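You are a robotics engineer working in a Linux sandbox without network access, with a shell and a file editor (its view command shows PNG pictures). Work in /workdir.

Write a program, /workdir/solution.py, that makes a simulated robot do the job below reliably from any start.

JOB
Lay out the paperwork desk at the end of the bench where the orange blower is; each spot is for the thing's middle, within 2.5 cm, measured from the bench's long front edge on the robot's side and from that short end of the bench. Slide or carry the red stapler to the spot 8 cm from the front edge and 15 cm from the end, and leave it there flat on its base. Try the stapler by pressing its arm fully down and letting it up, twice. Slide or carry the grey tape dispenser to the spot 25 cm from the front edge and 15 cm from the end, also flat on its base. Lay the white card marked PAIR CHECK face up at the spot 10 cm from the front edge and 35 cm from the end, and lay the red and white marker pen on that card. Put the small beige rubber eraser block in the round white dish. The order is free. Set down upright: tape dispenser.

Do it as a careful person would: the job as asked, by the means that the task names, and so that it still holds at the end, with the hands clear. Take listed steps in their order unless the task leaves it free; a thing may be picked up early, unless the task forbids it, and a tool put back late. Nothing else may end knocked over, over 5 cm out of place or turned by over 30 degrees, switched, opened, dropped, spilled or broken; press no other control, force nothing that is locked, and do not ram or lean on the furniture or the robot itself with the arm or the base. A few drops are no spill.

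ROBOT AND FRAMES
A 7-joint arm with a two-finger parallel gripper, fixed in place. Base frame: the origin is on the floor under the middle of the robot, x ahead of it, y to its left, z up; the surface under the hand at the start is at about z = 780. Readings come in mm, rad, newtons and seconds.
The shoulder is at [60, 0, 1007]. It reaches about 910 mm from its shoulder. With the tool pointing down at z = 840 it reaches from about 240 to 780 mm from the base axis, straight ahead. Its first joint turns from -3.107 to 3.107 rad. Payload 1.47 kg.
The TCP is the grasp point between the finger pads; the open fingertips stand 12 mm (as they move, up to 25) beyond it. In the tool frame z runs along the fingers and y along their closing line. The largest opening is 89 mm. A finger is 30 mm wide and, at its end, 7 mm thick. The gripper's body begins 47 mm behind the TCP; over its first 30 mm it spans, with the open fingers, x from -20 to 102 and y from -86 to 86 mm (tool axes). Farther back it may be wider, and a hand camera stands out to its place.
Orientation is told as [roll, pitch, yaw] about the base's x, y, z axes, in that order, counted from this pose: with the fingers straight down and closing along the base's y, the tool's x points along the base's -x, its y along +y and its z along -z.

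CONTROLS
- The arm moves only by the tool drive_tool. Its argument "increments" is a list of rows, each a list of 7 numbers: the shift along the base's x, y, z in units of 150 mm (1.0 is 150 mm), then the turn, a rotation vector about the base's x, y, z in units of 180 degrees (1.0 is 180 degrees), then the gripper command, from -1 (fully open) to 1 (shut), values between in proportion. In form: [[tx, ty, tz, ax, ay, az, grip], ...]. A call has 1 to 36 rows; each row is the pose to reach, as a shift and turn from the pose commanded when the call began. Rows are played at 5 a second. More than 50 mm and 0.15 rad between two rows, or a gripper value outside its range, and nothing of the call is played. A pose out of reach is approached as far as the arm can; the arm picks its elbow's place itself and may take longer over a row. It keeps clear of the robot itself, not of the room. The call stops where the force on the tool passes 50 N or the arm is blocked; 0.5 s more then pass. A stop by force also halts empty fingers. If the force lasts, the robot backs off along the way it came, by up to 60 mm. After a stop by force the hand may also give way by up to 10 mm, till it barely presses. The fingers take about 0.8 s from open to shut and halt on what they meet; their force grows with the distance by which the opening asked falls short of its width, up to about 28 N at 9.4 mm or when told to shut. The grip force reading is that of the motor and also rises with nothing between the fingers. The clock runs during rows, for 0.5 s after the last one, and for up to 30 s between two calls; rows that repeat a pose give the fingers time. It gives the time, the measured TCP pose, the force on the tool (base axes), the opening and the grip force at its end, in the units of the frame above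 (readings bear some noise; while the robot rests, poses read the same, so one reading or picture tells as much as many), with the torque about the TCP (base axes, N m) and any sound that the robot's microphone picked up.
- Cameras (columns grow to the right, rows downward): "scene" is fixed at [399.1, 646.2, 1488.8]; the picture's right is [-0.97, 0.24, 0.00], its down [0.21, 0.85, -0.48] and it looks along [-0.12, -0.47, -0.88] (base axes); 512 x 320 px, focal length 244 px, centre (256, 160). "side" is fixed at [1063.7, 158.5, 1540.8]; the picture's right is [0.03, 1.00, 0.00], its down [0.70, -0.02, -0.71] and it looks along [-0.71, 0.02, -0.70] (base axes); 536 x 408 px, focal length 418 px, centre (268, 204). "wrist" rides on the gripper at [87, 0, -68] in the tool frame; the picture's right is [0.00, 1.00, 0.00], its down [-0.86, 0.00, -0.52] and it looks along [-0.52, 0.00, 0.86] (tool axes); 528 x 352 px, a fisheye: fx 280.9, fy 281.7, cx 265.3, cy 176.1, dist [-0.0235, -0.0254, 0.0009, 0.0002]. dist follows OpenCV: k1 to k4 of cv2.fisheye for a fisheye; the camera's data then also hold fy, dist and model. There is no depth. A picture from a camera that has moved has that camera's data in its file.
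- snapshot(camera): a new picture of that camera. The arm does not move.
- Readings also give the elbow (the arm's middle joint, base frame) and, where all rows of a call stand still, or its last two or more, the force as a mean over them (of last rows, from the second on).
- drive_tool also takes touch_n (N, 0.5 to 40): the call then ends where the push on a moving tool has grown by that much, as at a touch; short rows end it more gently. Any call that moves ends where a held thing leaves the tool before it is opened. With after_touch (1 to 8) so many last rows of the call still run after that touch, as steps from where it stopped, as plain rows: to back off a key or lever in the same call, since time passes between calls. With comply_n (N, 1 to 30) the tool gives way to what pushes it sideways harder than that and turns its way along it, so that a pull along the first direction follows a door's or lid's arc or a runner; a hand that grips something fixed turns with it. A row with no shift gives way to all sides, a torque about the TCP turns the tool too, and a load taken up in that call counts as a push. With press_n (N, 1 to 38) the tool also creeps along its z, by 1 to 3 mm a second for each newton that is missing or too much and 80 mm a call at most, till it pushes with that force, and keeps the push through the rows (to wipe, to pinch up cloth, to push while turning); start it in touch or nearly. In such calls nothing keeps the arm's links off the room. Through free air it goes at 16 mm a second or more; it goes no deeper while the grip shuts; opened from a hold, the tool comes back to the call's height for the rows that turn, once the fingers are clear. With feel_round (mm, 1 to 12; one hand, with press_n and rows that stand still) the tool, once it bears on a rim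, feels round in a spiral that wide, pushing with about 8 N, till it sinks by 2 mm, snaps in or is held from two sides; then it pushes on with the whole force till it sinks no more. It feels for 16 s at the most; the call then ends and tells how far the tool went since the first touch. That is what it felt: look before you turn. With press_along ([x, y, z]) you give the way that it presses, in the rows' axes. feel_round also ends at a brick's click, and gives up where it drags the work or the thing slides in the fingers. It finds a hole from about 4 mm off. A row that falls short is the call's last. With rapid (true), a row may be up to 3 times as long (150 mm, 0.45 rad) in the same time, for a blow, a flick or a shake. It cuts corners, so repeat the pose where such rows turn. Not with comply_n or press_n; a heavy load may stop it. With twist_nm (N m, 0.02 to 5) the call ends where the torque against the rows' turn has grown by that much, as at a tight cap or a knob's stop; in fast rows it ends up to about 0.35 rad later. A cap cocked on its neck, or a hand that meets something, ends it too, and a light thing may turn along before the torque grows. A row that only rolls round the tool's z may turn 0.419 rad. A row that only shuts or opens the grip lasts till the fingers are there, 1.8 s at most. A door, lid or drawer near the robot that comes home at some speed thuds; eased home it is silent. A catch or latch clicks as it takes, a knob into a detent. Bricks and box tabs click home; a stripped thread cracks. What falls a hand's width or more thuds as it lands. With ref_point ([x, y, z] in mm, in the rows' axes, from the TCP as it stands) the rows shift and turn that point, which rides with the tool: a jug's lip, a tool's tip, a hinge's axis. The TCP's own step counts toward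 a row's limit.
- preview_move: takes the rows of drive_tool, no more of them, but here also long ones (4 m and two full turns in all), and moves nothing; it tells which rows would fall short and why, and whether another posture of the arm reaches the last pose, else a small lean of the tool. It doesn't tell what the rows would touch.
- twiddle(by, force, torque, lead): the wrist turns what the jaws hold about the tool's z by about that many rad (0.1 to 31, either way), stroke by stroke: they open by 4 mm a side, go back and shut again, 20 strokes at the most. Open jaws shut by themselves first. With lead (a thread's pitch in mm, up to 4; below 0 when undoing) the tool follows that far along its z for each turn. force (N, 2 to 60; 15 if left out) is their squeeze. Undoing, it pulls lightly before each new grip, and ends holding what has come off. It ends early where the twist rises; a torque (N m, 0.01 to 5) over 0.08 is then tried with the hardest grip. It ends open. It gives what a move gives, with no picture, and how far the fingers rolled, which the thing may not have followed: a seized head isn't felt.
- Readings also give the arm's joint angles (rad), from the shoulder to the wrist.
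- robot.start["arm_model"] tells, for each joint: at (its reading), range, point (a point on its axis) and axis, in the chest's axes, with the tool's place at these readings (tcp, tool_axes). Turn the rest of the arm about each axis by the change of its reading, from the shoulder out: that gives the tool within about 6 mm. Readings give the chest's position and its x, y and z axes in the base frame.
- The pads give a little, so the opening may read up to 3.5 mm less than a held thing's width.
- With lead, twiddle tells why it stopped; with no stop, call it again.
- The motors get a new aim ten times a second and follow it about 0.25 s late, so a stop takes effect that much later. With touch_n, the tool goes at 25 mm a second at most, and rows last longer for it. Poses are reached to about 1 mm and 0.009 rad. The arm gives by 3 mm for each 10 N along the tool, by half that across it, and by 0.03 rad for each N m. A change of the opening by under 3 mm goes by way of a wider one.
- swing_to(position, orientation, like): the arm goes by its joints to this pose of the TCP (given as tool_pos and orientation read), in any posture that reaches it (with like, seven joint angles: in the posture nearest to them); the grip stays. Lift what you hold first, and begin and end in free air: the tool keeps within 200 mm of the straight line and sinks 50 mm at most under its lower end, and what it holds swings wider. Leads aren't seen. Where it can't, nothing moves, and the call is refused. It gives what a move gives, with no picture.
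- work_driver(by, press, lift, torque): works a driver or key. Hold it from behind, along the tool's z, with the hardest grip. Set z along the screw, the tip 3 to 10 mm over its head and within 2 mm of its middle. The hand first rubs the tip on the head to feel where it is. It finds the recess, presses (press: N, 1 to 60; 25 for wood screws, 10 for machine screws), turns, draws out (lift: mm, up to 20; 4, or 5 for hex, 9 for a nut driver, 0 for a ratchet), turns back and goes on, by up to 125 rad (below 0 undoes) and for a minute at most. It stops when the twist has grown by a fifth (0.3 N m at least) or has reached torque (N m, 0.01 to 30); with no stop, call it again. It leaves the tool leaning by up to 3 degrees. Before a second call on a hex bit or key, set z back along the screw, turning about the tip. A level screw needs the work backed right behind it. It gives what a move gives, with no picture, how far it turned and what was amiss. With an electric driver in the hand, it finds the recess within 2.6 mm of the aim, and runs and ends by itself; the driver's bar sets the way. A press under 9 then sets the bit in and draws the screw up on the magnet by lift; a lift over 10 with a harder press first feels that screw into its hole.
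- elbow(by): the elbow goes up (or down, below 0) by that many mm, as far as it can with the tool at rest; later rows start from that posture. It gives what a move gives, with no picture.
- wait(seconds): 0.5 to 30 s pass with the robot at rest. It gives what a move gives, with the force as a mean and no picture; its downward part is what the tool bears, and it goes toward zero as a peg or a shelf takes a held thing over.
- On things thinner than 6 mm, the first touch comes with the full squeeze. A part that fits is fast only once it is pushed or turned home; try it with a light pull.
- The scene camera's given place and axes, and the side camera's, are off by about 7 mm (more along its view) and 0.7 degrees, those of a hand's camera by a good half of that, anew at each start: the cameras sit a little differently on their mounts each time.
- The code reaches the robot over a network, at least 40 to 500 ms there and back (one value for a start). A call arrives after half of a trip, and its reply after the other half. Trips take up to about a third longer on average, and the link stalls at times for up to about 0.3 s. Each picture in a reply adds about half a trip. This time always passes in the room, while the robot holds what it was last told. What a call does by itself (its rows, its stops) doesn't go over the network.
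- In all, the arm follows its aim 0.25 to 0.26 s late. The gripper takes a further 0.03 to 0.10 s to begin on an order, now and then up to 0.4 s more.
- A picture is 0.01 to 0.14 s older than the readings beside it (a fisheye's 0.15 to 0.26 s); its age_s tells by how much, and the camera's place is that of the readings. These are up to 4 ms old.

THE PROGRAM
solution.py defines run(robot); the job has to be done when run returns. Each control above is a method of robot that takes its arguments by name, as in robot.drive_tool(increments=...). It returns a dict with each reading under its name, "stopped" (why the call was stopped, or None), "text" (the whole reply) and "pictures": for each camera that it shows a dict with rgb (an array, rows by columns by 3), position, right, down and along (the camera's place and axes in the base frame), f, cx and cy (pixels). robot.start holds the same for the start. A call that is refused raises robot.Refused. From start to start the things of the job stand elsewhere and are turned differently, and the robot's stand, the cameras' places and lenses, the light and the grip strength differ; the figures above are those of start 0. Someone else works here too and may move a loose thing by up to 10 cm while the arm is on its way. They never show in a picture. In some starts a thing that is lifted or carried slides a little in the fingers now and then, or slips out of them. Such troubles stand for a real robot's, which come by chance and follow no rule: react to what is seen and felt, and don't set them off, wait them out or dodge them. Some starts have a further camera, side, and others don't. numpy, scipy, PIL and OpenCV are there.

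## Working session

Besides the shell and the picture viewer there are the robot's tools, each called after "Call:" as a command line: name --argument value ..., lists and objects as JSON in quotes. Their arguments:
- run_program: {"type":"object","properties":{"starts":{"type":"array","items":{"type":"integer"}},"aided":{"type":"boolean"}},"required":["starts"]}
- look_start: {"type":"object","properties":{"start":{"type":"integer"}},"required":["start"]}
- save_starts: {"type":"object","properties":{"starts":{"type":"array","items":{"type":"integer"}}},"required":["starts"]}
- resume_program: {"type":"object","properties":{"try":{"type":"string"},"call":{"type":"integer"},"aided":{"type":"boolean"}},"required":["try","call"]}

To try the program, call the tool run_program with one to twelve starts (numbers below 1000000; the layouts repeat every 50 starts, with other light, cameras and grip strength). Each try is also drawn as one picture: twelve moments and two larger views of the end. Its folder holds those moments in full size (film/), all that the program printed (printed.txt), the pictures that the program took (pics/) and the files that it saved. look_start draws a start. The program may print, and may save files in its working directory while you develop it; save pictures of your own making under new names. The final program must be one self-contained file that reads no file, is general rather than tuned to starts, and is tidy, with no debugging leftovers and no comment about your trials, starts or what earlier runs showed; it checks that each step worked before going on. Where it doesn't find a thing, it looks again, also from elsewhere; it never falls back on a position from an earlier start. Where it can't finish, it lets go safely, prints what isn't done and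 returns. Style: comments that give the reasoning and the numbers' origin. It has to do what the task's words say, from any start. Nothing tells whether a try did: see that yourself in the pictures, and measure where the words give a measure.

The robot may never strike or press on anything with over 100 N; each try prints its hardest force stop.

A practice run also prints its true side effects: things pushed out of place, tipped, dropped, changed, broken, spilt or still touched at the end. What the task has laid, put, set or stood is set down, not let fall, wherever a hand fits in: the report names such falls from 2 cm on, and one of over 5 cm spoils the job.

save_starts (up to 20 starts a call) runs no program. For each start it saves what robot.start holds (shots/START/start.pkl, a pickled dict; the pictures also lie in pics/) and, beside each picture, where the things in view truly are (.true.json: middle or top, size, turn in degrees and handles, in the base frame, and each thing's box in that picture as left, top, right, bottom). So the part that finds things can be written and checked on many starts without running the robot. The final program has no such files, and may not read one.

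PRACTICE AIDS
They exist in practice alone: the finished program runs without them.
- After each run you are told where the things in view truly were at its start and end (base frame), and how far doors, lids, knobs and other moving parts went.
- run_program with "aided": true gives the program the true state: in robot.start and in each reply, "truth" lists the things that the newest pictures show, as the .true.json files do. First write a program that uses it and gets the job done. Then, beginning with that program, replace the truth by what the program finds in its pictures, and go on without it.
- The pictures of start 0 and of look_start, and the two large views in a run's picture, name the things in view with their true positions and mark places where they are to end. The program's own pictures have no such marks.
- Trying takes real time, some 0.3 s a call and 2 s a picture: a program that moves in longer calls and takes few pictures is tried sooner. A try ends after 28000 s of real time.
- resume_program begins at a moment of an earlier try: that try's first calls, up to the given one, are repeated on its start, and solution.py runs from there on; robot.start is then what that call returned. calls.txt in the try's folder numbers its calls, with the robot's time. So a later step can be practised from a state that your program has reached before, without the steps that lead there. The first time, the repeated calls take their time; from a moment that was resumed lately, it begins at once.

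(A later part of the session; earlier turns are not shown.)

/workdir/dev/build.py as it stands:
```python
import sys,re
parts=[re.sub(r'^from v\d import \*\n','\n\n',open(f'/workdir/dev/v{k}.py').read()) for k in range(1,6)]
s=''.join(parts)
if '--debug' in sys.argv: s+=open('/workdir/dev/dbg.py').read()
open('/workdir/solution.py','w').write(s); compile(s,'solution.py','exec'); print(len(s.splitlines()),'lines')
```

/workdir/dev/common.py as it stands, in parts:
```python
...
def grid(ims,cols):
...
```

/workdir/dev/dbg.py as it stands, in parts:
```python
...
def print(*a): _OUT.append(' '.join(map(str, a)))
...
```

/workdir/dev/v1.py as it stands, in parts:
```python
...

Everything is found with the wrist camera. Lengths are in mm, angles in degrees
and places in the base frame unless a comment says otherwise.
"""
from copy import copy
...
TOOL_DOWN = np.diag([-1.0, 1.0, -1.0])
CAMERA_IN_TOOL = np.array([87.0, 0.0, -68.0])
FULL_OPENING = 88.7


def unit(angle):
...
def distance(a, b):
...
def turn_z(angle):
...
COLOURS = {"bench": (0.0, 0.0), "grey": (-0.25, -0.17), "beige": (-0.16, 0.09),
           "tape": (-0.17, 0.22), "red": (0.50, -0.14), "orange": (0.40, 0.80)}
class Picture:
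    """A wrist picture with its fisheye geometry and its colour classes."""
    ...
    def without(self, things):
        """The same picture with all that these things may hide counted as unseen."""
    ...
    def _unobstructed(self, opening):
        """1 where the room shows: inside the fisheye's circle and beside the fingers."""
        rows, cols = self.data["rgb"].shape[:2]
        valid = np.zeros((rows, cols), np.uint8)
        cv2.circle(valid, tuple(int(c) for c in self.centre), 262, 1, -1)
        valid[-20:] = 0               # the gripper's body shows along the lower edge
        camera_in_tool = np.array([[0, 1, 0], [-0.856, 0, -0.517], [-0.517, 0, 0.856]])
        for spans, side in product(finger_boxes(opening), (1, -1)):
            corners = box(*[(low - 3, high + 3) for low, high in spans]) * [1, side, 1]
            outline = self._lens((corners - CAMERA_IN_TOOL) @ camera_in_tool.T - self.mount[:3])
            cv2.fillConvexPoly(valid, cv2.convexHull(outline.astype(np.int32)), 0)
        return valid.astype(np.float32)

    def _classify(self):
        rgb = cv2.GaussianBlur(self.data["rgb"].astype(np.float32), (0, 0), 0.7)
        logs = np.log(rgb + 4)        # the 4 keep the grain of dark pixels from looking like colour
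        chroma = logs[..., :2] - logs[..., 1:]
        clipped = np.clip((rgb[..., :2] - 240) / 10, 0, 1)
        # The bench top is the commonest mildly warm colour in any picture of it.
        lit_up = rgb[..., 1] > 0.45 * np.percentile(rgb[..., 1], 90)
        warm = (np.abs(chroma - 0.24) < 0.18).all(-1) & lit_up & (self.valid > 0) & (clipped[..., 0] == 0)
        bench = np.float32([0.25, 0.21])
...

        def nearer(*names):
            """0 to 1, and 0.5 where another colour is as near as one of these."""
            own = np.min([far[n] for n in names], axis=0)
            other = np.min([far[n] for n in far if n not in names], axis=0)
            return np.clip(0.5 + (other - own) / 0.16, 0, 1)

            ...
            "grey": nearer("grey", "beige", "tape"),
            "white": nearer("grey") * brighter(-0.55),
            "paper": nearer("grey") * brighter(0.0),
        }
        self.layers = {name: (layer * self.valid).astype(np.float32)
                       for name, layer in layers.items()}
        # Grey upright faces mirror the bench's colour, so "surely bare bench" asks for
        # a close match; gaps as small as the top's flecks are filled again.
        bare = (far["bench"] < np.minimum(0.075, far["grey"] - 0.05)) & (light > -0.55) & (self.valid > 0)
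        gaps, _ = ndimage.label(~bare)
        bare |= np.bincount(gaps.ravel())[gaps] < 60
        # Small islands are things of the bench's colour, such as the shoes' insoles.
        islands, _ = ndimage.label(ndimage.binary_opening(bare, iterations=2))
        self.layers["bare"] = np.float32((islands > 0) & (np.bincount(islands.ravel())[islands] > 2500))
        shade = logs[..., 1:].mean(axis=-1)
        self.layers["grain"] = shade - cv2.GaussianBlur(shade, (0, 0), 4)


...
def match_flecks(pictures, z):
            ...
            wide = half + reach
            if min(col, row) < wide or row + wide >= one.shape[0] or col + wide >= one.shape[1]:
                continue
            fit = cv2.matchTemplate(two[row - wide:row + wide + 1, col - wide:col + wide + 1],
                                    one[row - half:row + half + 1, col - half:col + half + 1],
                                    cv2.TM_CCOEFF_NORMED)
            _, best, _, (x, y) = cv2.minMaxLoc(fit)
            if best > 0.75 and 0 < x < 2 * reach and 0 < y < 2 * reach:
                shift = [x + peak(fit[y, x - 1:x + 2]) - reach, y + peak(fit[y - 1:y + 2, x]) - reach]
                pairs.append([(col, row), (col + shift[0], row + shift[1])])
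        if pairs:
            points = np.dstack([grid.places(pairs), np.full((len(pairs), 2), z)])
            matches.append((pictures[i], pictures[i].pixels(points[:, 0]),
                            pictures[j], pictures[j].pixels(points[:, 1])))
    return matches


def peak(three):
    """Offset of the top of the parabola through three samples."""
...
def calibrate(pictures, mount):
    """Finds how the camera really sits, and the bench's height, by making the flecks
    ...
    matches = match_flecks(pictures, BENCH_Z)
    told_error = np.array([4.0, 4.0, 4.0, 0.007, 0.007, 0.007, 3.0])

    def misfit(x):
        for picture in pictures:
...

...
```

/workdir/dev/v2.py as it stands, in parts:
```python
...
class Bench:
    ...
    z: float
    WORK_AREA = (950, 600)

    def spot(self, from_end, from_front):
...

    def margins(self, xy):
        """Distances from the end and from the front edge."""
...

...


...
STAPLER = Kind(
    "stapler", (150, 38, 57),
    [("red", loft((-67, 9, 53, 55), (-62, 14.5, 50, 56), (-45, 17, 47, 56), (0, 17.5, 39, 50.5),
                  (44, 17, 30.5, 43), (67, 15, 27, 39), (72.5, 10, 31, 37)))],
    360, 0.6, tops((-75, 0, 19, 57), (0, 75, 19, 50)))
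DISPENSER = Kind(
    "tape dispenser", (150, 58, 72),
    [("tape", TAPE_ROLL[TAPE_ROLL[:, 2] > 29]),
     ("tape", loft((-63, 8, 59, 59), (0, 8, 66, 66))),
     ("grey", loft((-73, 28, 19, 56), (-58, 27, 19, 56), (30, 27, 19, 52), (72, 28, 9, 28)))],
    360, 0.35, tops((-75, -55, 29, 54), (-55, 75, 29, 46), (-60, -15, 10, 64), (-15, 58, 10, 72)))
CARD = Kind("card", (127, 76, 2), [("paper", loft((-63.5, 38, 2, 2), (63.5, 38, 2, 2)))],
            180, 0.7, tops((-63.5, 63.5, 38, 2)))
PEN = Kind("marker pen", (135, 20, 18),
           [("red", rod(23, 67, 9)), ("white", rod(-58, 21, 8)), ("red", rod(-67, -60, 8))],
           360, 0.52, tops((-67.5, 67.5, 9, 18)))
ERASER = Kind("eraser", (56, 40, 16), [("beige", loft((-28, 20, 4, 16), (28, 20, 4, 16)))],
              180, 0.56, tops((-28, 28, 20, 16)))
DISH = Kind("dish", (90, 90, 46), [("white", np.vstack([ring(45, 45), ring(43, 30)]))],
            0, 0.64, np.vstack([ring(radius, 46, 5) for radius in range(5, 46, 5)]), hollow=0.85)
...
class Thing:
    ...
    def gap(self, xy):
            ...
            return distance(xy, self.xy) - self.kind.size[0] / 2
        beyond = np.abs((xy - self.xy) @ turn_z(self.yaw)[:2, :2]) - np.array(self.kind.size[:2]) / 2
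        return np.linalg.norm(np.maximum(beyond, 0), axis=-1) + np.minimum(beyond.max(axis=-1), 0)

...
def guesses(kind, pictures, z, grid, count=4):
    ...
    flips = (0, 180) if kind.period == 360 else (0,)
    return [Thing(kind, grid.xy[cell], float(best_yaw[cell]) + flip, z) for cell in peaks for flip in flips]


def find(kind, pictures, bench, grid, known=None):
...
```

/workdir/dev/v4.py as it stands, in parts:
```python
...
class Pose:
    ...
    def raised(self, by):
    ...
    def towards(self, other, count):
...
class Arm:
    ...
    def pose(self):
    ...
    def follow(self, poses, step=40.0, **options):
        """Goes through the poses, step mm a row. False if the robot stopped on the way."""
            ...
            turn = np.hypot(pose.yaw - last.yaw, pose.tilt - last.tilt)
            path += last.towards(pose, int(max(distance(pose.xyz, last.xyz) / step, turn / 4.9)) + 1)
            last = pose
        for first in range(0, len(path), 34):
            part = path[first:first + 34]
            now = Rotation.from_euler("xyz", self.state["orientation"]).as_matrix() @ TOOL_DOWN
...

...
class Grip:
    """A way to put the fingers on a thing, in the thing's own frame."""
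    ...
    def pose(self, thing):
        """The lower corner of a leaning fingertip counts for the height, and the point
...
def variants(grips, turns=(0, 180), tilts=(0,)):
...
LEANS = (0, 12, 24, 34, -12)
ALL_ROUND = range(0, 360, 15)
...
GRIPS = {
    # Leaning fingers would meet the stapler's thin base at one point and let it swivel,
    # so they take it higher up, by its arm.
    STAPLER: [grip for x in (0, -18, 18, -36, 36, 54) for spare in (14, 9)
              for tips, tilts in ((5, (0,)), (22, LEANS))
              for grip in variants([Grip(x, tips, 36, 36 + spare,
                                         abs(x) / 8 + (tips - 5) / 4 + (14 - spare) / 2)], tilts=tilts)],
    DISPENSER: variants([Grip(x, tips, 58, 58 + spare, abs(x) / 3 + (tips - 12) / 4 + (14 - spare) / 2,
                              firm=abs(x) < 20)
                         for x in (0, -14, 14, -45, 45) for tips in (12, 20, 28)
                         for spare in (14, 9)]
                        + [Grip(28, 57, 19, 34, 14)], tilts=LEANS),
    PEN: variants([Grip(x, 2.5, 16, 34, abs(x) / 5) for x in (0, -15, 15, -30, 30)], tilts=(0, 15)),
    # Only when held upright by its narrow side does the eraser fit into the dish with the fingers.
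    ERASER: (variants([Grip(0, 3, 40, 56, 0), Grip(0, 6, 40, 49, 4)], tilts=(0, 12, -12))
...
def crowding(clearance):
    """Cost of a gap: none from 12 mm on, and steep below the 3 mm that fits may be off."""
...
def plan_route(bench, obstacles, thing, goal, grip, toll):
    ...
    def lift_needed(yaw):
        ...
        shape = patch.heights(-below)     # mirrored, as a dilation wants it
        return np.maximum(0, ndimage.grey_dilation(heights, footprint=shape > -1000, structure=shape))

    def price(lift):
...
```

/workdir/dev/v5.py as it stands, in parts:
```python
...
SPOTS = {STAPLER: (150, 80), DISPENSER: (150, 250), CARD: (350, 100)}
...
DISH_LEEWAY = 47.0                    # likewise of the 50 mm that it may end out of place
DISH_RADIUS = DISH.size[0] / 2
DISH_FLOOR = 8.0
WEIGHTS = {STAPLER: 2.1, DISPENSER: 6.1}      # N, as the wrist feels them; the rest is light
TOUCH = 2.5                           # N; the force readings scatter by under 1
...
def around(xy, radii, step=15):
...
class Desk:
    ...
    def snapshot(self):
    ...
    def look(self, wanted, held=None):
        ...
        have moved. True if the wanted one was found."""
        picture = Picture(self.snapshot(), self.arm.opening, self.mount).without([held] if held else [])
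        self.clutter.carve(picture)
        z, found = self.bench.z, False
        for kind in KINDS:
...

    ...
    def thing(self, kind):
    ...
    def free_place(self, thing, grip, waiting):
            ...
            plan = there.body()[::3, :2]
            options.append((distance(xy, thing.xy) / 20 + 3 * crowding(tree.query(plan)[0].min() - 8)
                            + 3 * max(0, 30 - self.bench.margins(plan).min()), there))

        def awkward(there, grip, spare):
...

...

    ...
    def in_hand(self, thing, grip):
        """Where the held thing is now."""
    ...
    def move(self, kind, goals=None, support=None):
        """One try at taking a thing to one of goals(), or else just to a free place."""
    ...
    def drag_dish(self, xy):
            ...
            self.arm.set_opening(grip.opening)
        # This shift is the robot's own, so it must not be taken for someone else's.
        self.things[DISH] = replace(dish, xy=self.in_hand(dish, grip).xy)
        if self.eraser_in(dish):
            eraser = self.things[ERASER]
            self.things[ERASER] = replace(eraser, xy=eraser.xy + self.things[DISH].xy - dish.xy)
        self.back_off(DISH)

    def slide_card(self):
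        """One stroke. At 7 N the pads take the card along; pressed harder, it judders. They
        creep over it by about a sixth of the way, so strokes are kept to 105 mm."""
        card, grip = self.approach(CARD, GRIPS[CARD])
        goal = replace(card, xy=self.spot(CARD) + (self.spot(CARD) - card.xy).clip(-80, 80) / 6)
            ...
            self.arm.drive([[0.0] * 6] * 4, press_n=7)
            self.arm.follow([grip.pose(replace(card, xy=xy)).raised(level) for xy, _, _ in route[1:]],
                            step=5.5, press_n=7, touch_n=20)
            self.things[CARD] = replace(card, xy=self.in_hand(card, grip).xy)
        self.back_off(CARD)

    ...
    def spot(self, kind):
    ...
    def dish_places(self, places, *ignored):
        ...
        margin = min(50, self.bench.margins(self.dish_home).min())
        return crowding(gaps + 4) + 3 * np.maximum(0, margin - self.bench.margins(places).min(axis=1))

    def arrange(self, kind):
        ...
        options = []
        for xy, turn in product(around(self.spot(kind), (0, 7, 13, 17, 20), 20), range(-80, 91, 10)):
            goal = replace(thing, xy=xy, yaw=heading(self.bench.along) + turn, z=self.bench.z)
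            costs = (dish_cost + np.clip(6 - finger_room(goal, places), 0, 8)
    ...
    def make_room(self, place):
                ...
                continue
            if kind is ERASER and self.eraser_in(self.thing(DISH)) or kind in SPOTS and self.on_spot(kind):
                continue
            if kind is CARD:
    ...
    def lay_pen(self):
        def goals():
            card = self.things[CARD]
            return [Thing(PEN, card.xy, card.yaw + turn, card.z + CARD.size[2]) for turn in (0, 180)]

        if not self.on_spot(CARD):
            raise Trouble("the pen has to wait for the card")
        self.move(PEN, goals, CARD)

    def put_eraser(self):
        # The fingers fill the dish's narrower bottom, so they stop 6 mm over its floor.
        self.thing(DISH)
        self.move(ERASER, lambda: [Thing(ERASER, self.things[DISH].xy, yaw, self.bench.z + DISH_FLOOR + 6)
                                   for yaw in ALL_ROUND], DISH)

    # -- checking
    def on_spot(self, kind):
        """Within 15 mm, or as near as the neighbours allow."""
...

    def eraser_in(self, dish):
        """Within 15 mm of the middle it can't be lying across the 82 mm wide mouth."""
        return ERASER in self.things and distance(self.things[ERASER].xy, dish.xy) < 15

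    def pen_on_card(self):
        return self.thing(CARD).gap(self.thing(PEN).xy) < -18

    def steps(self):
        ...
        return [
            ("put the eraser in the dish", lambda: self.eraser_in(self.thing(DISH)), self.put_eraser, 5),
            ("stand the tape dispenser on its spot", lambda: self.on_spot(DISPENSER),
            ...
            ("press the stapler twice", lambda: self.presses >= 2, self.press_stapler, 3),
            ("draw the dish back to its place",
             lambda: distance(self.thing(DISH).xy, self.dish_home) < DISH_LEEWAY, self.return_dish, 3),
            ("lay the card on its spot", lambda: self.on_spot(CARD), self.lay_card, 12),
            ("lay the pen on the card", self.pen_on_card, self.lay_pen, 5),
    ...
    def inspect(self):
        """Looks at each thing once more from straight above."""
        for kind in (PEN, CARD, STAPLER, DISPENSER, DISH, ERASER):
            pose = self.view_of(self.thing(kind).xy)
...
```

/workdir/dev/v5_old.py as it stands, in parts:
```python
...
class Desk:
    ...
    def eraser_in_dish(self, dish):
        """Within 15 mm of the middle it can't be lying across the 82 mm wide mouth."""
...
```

```bash
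cd /workdir/dev; for i in 1 2 3 4 5; do cp v$i.py v${i}_e.py; done; cp ../solution.py /tmp/before.py; python - <<'E'
def sub(f, a, b):
    s=open(f).read(); assert s.count(a)==1, (f, a[:60], s.count(a)); open(f,'w').write(s.replace(a,b))
f='v1.py'
sub(f,'''Everything is found with the wrist camera. Lengths are in mm, angles in degrees
and places in the base frame unless a comment says otherwise.
''','''A survey with the wrist camera finds the bench's edges, a height map of the clutter
and the outlines of the things. Each step then looks again from close up, picks the
grip and the way that keep clearest of everything, and checks its result. At the end
the whole desk is looked over, and whatever has gone amiss is done again.

Lengths are in mm, angles in degrees and places in the base frame unless a comment
says otherwise. The planners' costs are weighed against mm of clearance given up.
''')
s=open(f).read()
a=s.index('    def _classify(self):'); b=s.index('        def nearer(*names):')
s=s[:a]+'''    def _against_bench(self, rgb, logs):
        """For each pixel, its log brightness against the bench top's, and how far it is
        from each of the COLOURS."""
        chroma = logs[..., :2] - logs[..., 1:]
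        clipped = np.clip((rgb[..., :2] - 240) / 10, 0, 1)
        # The bench top is the commonest mildly warm colour in any picture of it.
        lit = (rgb[..., 1] > 0.45 * np.percentile(rgb[..., 1], 90)) & (self.valid > 0)
        warm = (np.abs(chroma - 0.24) < 0.18).all(-1) & lit & (clipped[..., 0] == 0)
        bench = np.float32([0.25, 0.21])
        for radius in (0.2, 0.08, 0.05, 0.04):
            near = warm & (distance(chroma, bench) < radius)
            if near.any():
                bench = np.median(chroma[near], axis=0)
        chroma -= bench
        # Green against blue holds longest as a picture is overexposed. Red, and then green,
        # read too low there: by as much as the bench's would at its brightest, going by blue.
        on_bench = near | (np.abs(chroma[..., 1] + 0.03) < 0.08) & lit
        bench_logs = logs[on_bench] if on_bench.any() else np.zeros((1, 3), np.float32)
        brightest = np.percentile(bench_logs[:, 2], 97) + np.float32([bench.sum(), bench[1]])
        hidden = clipped * np.maximum(0, brightest - np.log(255)).astype(np.float32)

        def off_colour(red_green, green_blue):
            green = np.clip(green_blue - chroma[..., 1], 0, hidden[..., 1])
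            red = np.clip(red_green - chroma[..., 0] + green, 0, hidden[..., 0])
            return np.hypot(chroma[..., 0] + red - green - red_green,
                            chroma[..., 1] + green - green_blue)

        return (logs[..., 1] - np.median(bench_logs[:, 1]),
                {name: off_colour(*colour) for name, colour in COLOURS.items()})

    def _classify(self):
        rgb = cv2.GaussianBlur(self.data["rgb"].astype(np.float32), (0, 0), 0.7)
        logs = np.log(rgb + 4)        # the 4 keep the grain of dark pixels from looking like colour
        light, far = self._against_bench(rgb, logs)

'''+s[b:]
open(f,'w').write(s)
sub(f,'''        bare = (far["bench"] < np.minimum(0.075, far["grey"] - 0.05)) & (light > -0.55) & (self.valid > 0)
''','''        bare = far["bench"] < np.minimum(0.075, far["grey"] - 0.05)
        bare &= (light > -0.55) & (self.valid > 0)
''')
sub(f,'''        self.layers["bare"] = np.float32((islands > 0) & (np.bincount(islands.ravel())[islands] > 2500))
''','''        large = np.bincount(islands.ravel())[islands] > 2500
        self.layers["bare"] = np.float32((islands > 0) & large)
''')
sub(f,'''                shift = [x + peak(fit[y, x - 1:x + 2]) - reach, y + peak(fit[y - 1:y + 2, x]) - reach]
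                pairs.append([(col, row), (col + shift[0], row + shift[1])])
''','''                across = x + peak(fit[y, x - 1:x + 2]) - reach
                down = y + peak(fit[y - 1:y + 2, x]) - reach
                pairs.append([(col, row), (col + across, row + down)])
''')
sub(f,'''    told_error = np.array([4.0, 4.0, 4.0, 0.007, 0.007, 0.007, 3.0])
''','''    told_error = np.array([4.0, 4.0, 4.0, 0.007, 0.007, 0.007, 3.0])     # mm, rad, mm
''')
sub(f,'''        camera_in_tool = np.array([[0, 1, 0], [-0.856, 0, -0.517], [-0.517, 0, 0.856]])
''','')
sub(f,'''@ camera_in_tool.T''','''@ CAMERA_AXES.T''')
sub(f,'''CAMERA_IN_TOOL = np.array([87.0, 0.0, -68.0])
FULL_OPENING = 88.7
''','''CAMERA_IN_TOOL = np.array([87.0, 0.0, -68.0])
CAMERA_AXES = np.array([[0, 1, 0], [-0.856, 0, -0.517], [-0.517, 0, 0.856]])    # in the tool
FULL_OPENING = 88.7                   # as the open gripper reads
''')
f='v2.py'
sub(f,'''        beyond = np.abs((xy - self.xy) @ turn_z(self.yaw)[:2, :2]) - np.array(self.kind.size[:2]) / 2
''','''        own = (xy - self.xy) @ turn_z(self.yaw)[:2, :2]
        beyond = np.abs(own) - np.array(self.kind.size[:2]) / 2
''')
sub(f,'''    return [Thing(kind, grid.xy[cell], float(best_yaw[cell]) + flip, z) for cell in peaks for flip in flips]
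''','''    return [Thing(kind, grid.xy[cell], float(best_yaw[cell]) + flip, z)
            for cell in peaks for flip in flips]
''')
sub(f,'''    WORK_AREA = (950, 600)
''','''    WORK_AREA = (950, 600)            # from the end and from the front edge; the arm's reach
''')
f='v4.py'
sub(f,'''            path += last.towards(pose, int(max(distance(pose.xyz, last.xyz) / step, turn / 4.9)) + 1)
''','''            count = int(max(distance(pose.xyz, last.xyz) / step, turn / 4.9)) + 1
            path += last.towards(pose, count)
''')
sub(f,'''        for first in range(0, len(path), 34):
''','''        for first in range(0, len(path), 34):         # a call takes 36 rows
''')
s=open(f).read()
a=s.index('    STAPLER: [grip for x'); b=s.index('    PEN: variants(')
s=s[:a]+'''    STAPLER: [grip for x in (0, -18, 18, -36, 36, 54) for spare in (14, 9)
              for tips, tilts in ((5, (0,)), (22, LEANS))
              for cost in [abs(x) / 8 + (tips - 5) / 4 + (14 - spare) / 2]
              for grip in variants([Grip(x, tips, 36, 36 + spare, cost)], tilts=tilts)],
    # Hemmed in on both sides, the dispenser can still be lifted by its roll of tape.
    DISPENSER: variants([Grip(x, tips, 58, 58 + spare,
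                              abs(x) / 3 + (tips - 12) / 4 + (14 - spare) / 2, firm=abs(x) < 20)
                         for x in (0, -14, 14, -45, 45) for tips in (12, 20, 28)
                         for spare in (14, 9)]
                        + [Grip(28, 57, 19, 34, 14)], tilts=LEANS),
'''+s[b:]
open(f,'w').write(s)
sub(f,'''        return np.maximum(0, ndimage.grey_dilation(heights, footprint=shape > -1000, structure=shape))
''','''        return ndimage.grey_dilation(heights, footprint=shape > -1000, structure=shape).clip(0)
''')
f='v5.py'
sub(f,'''        picture = Picture(self.snapshot(), self.arm.opening, self.mount).without([held] if held else [])
''','''        picture = Picture(self.snapshot(), self.arm.opening, self.mount)
        picture = picture.without([held] if held else [])
''')
sub(f,'''            options.append((distance(xy, thing.xy) / 20 + 3 * crowding(tree.query(plan)[0].min() - 8)
                            + 3 * max(0, 30 - self.bench.margins(plan).min()), there))
''','''            cost = (distance(xy, thing.xy) / 20 + 3 * crowding(tree.query(plan)[0].min() - 8)
                    + 3 * max(0, 30 - self.bench.margins(plan).min()))
            options.append((cost, there))
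''')
sub(f,'''            self.arm.follow([grip.pose(replace(card, xy=xy)).raised(level) for xy, _, _ in route[1:]],
                            step=5.5, press_n=7, touch_n=20)
''','''            stroke = [grip.pose(replace(card, xy=xy)).raised(level) for xy, _, _ in route[1:]]
            self.arm.follow(stroke, step=5.5, press_n=7, touch_n=20)
''')
sub(f,'''        """One stroke. At 7 N the pads take the card along; pressed harder, it judders. They
        creep over it by about a sixth of the way, so strokes are kept to 105 mm."""
''','''        """One stroke, which leaves the card face up. At 7 N the pads take it along; pressed
        harder, it judders. They creep over it by about a sixth of the way, so strokes are
        kept to 105 mm."""
''')
sub(f,'''        return crowding(gaps + 4) + 3 * np.maximum(0, margin - self.bench.margins(places).min(axis=1))
''','''        overhang = np.maximum(0, margin - self.bench.margins(places).min(axis=1))
        return crowding(gaps + 4) + 3 * overhang
''')
sub(f,'''        for xy, turn in product(around(self.spot(kind), (0, 7, 13, 17, 20), 20), range(-80, 91, 10)):
''','''        near_spot = around(self.spot(kind), (0, 7, 13, 17, 20), 20)
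        for xy, turn in product(near_spot, range(-80, 91, 10)):
''')
sub(f,'''            if kind is ERASER and self.eraser_in(self.thing(DISH)) or kind in SPOTS and self.on_spot(kind):
''','''            if kind is ERASER and self.eraser_in_dish() or kind in SPOTS and self.on_spot(kind):
''')
sub(f,'''            return [Thing(PEN, card.xy, card.yaw + turn, card.z + CARD.size[2]) for turn in (0, 180)]
''','''            top = card.z + CARD.size[2]
            return [Thing(PEN, card.xy, card.yaw + turn, top) for turn in (0, 180)]
''')
sub(f,'''        # The fingers fill the dish's narrower bottom, so they stop 6 mm over its floor.
        self.thing(DISH)
        self.move(ERASER, lambda: [Thing(ERASER, self.things[DISH].xy, yaw, self.bench.z + DISH_FLOOR + 6)
                                   for yaw in ALL_ROUND], DISH)
''','''        def goals():
            """The fingers fill the dish's narrower bottom, so they stop 6 mm over its floor."""
            dish = self.things[DISH]
            return [Thing(ERASER, dish.xy, yaw, dish.z + DISH_FLOOR + 6) for yaw in ALL_ROUND]

        self.move(ERASER, goals, DISH)
''')
sub(f,'''    def eraser_in(self, dish):
        """Within 15 mm of the middle it can't be lying across the 82 mm wide mouth."""
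        return ERASER in self.things and distance(self.things[ERASER].xy, dish.xy) < 15
''','''    def eraser_in_dish(self):
        """Within 15 mm of the middle it can't be lying across the 82 mm wide mouth."""
        dish = self.thing(DISH)
        return ERASER in self.things and distance(self.things[ERASER].xy, dish.xy) < 15

    def dish_in_place(self):
        return distance(self.thing(DISH).xy, self.dish_home) < DISH_LEEWAY
''')
sub(f,'''        # This shift is the robot's own, so it must not be taken for someone else's.
        self.things[DISH] = replace(dish, xy=self.in_hand(dish, grip).xy)
        if self.eraser_in(dish):
            eraser = self.things[ERASER]
            self.things[ERASER] = replace(eraser, xy=eraser.xy + self.things[DISH].xy - dish.xy)
''','''        # This shift is the robot's own, so it must not be taken for someone else's.
        shift = self.in_hand(dish, grip).xy - dish.xy
        for kind in [DISH] + [ERASER] * bool(self.eraser_in_dish()):
            self.things[kind] = replace(self.things[kind], xy=self.things[kind].xy + shift)
''')
sub(f,'''lambda: self.eraser_in(self.thing(DISH)), self.put_eraser, 5),''','''self.eraser_in_dish, self.put_eraser, 5),''')
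sub(f,'''            ("draw the dish back to its place",
             lambda: distance(self.thing(DISH).xy, self.dish_home) < DISH_LEEWAY, self.return_dish, 3),
''','''            ("draw the dish back to its place", self.dish_in_place, self.return_dish, 3),
''')
sub(f,'''        """Looks at each thing once more from straight above."""
''','''        """Looks at each thing once more from straight above. The outlines are those of
        upright things, so one that has tipped over isn't found."""
''')
sub(f,'''    def pen_on_card(self):
''','''    def pen_on_card(self):
        """Its middle is at least its own thickness inside the card's edges."""
''')
sub(f,'''DISH_FLOOR = 8.0
''','''DISH_FLOOR = 8.0                      # its height over the bench
''')
E
python build.py; awk 'length>100{print FILENAME":"FNR": "$0}' v?.py; grep -n "eraser_in(" v5.py; python - <<'E'
import sys,pickle,importlib.util,numpy as np
def load(p,n):
    sp=importlib.util.spec_from_file_location(n,p); m=importlib.util.module_from_spec(sp); sys.modules[n]=m; sp.loader.exec_module(m); return m
A=load('/tmp/before.py','A'); B=load('/workdir/solution.py','B')
L=pickle.load(open('/workdir/runs/033_start408/log.pkl','rb'))['log']+pickle.load(open('/workdir/runs/028_start410/log.pkl','rb'))['log']
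print(max(np.abs(a.layers[k]-b.layers[k]).max() for o in L[::7] for a,b in [(A.Picture(o['pic'],88,o['mount']),B.Picture(o['pic'],88,o['mount']))] for k in a.layers))
print([[vars(g) for g in A.GRIPS[a]]==[vars(g) for g in B.GRIPS[b]] for a,b in zip(A.KINDS,B.KINDS)])
E
python build.py --debug
```

```text
1741 lines
0.0
[True, True, True, True, True, True]
1810 lines
```

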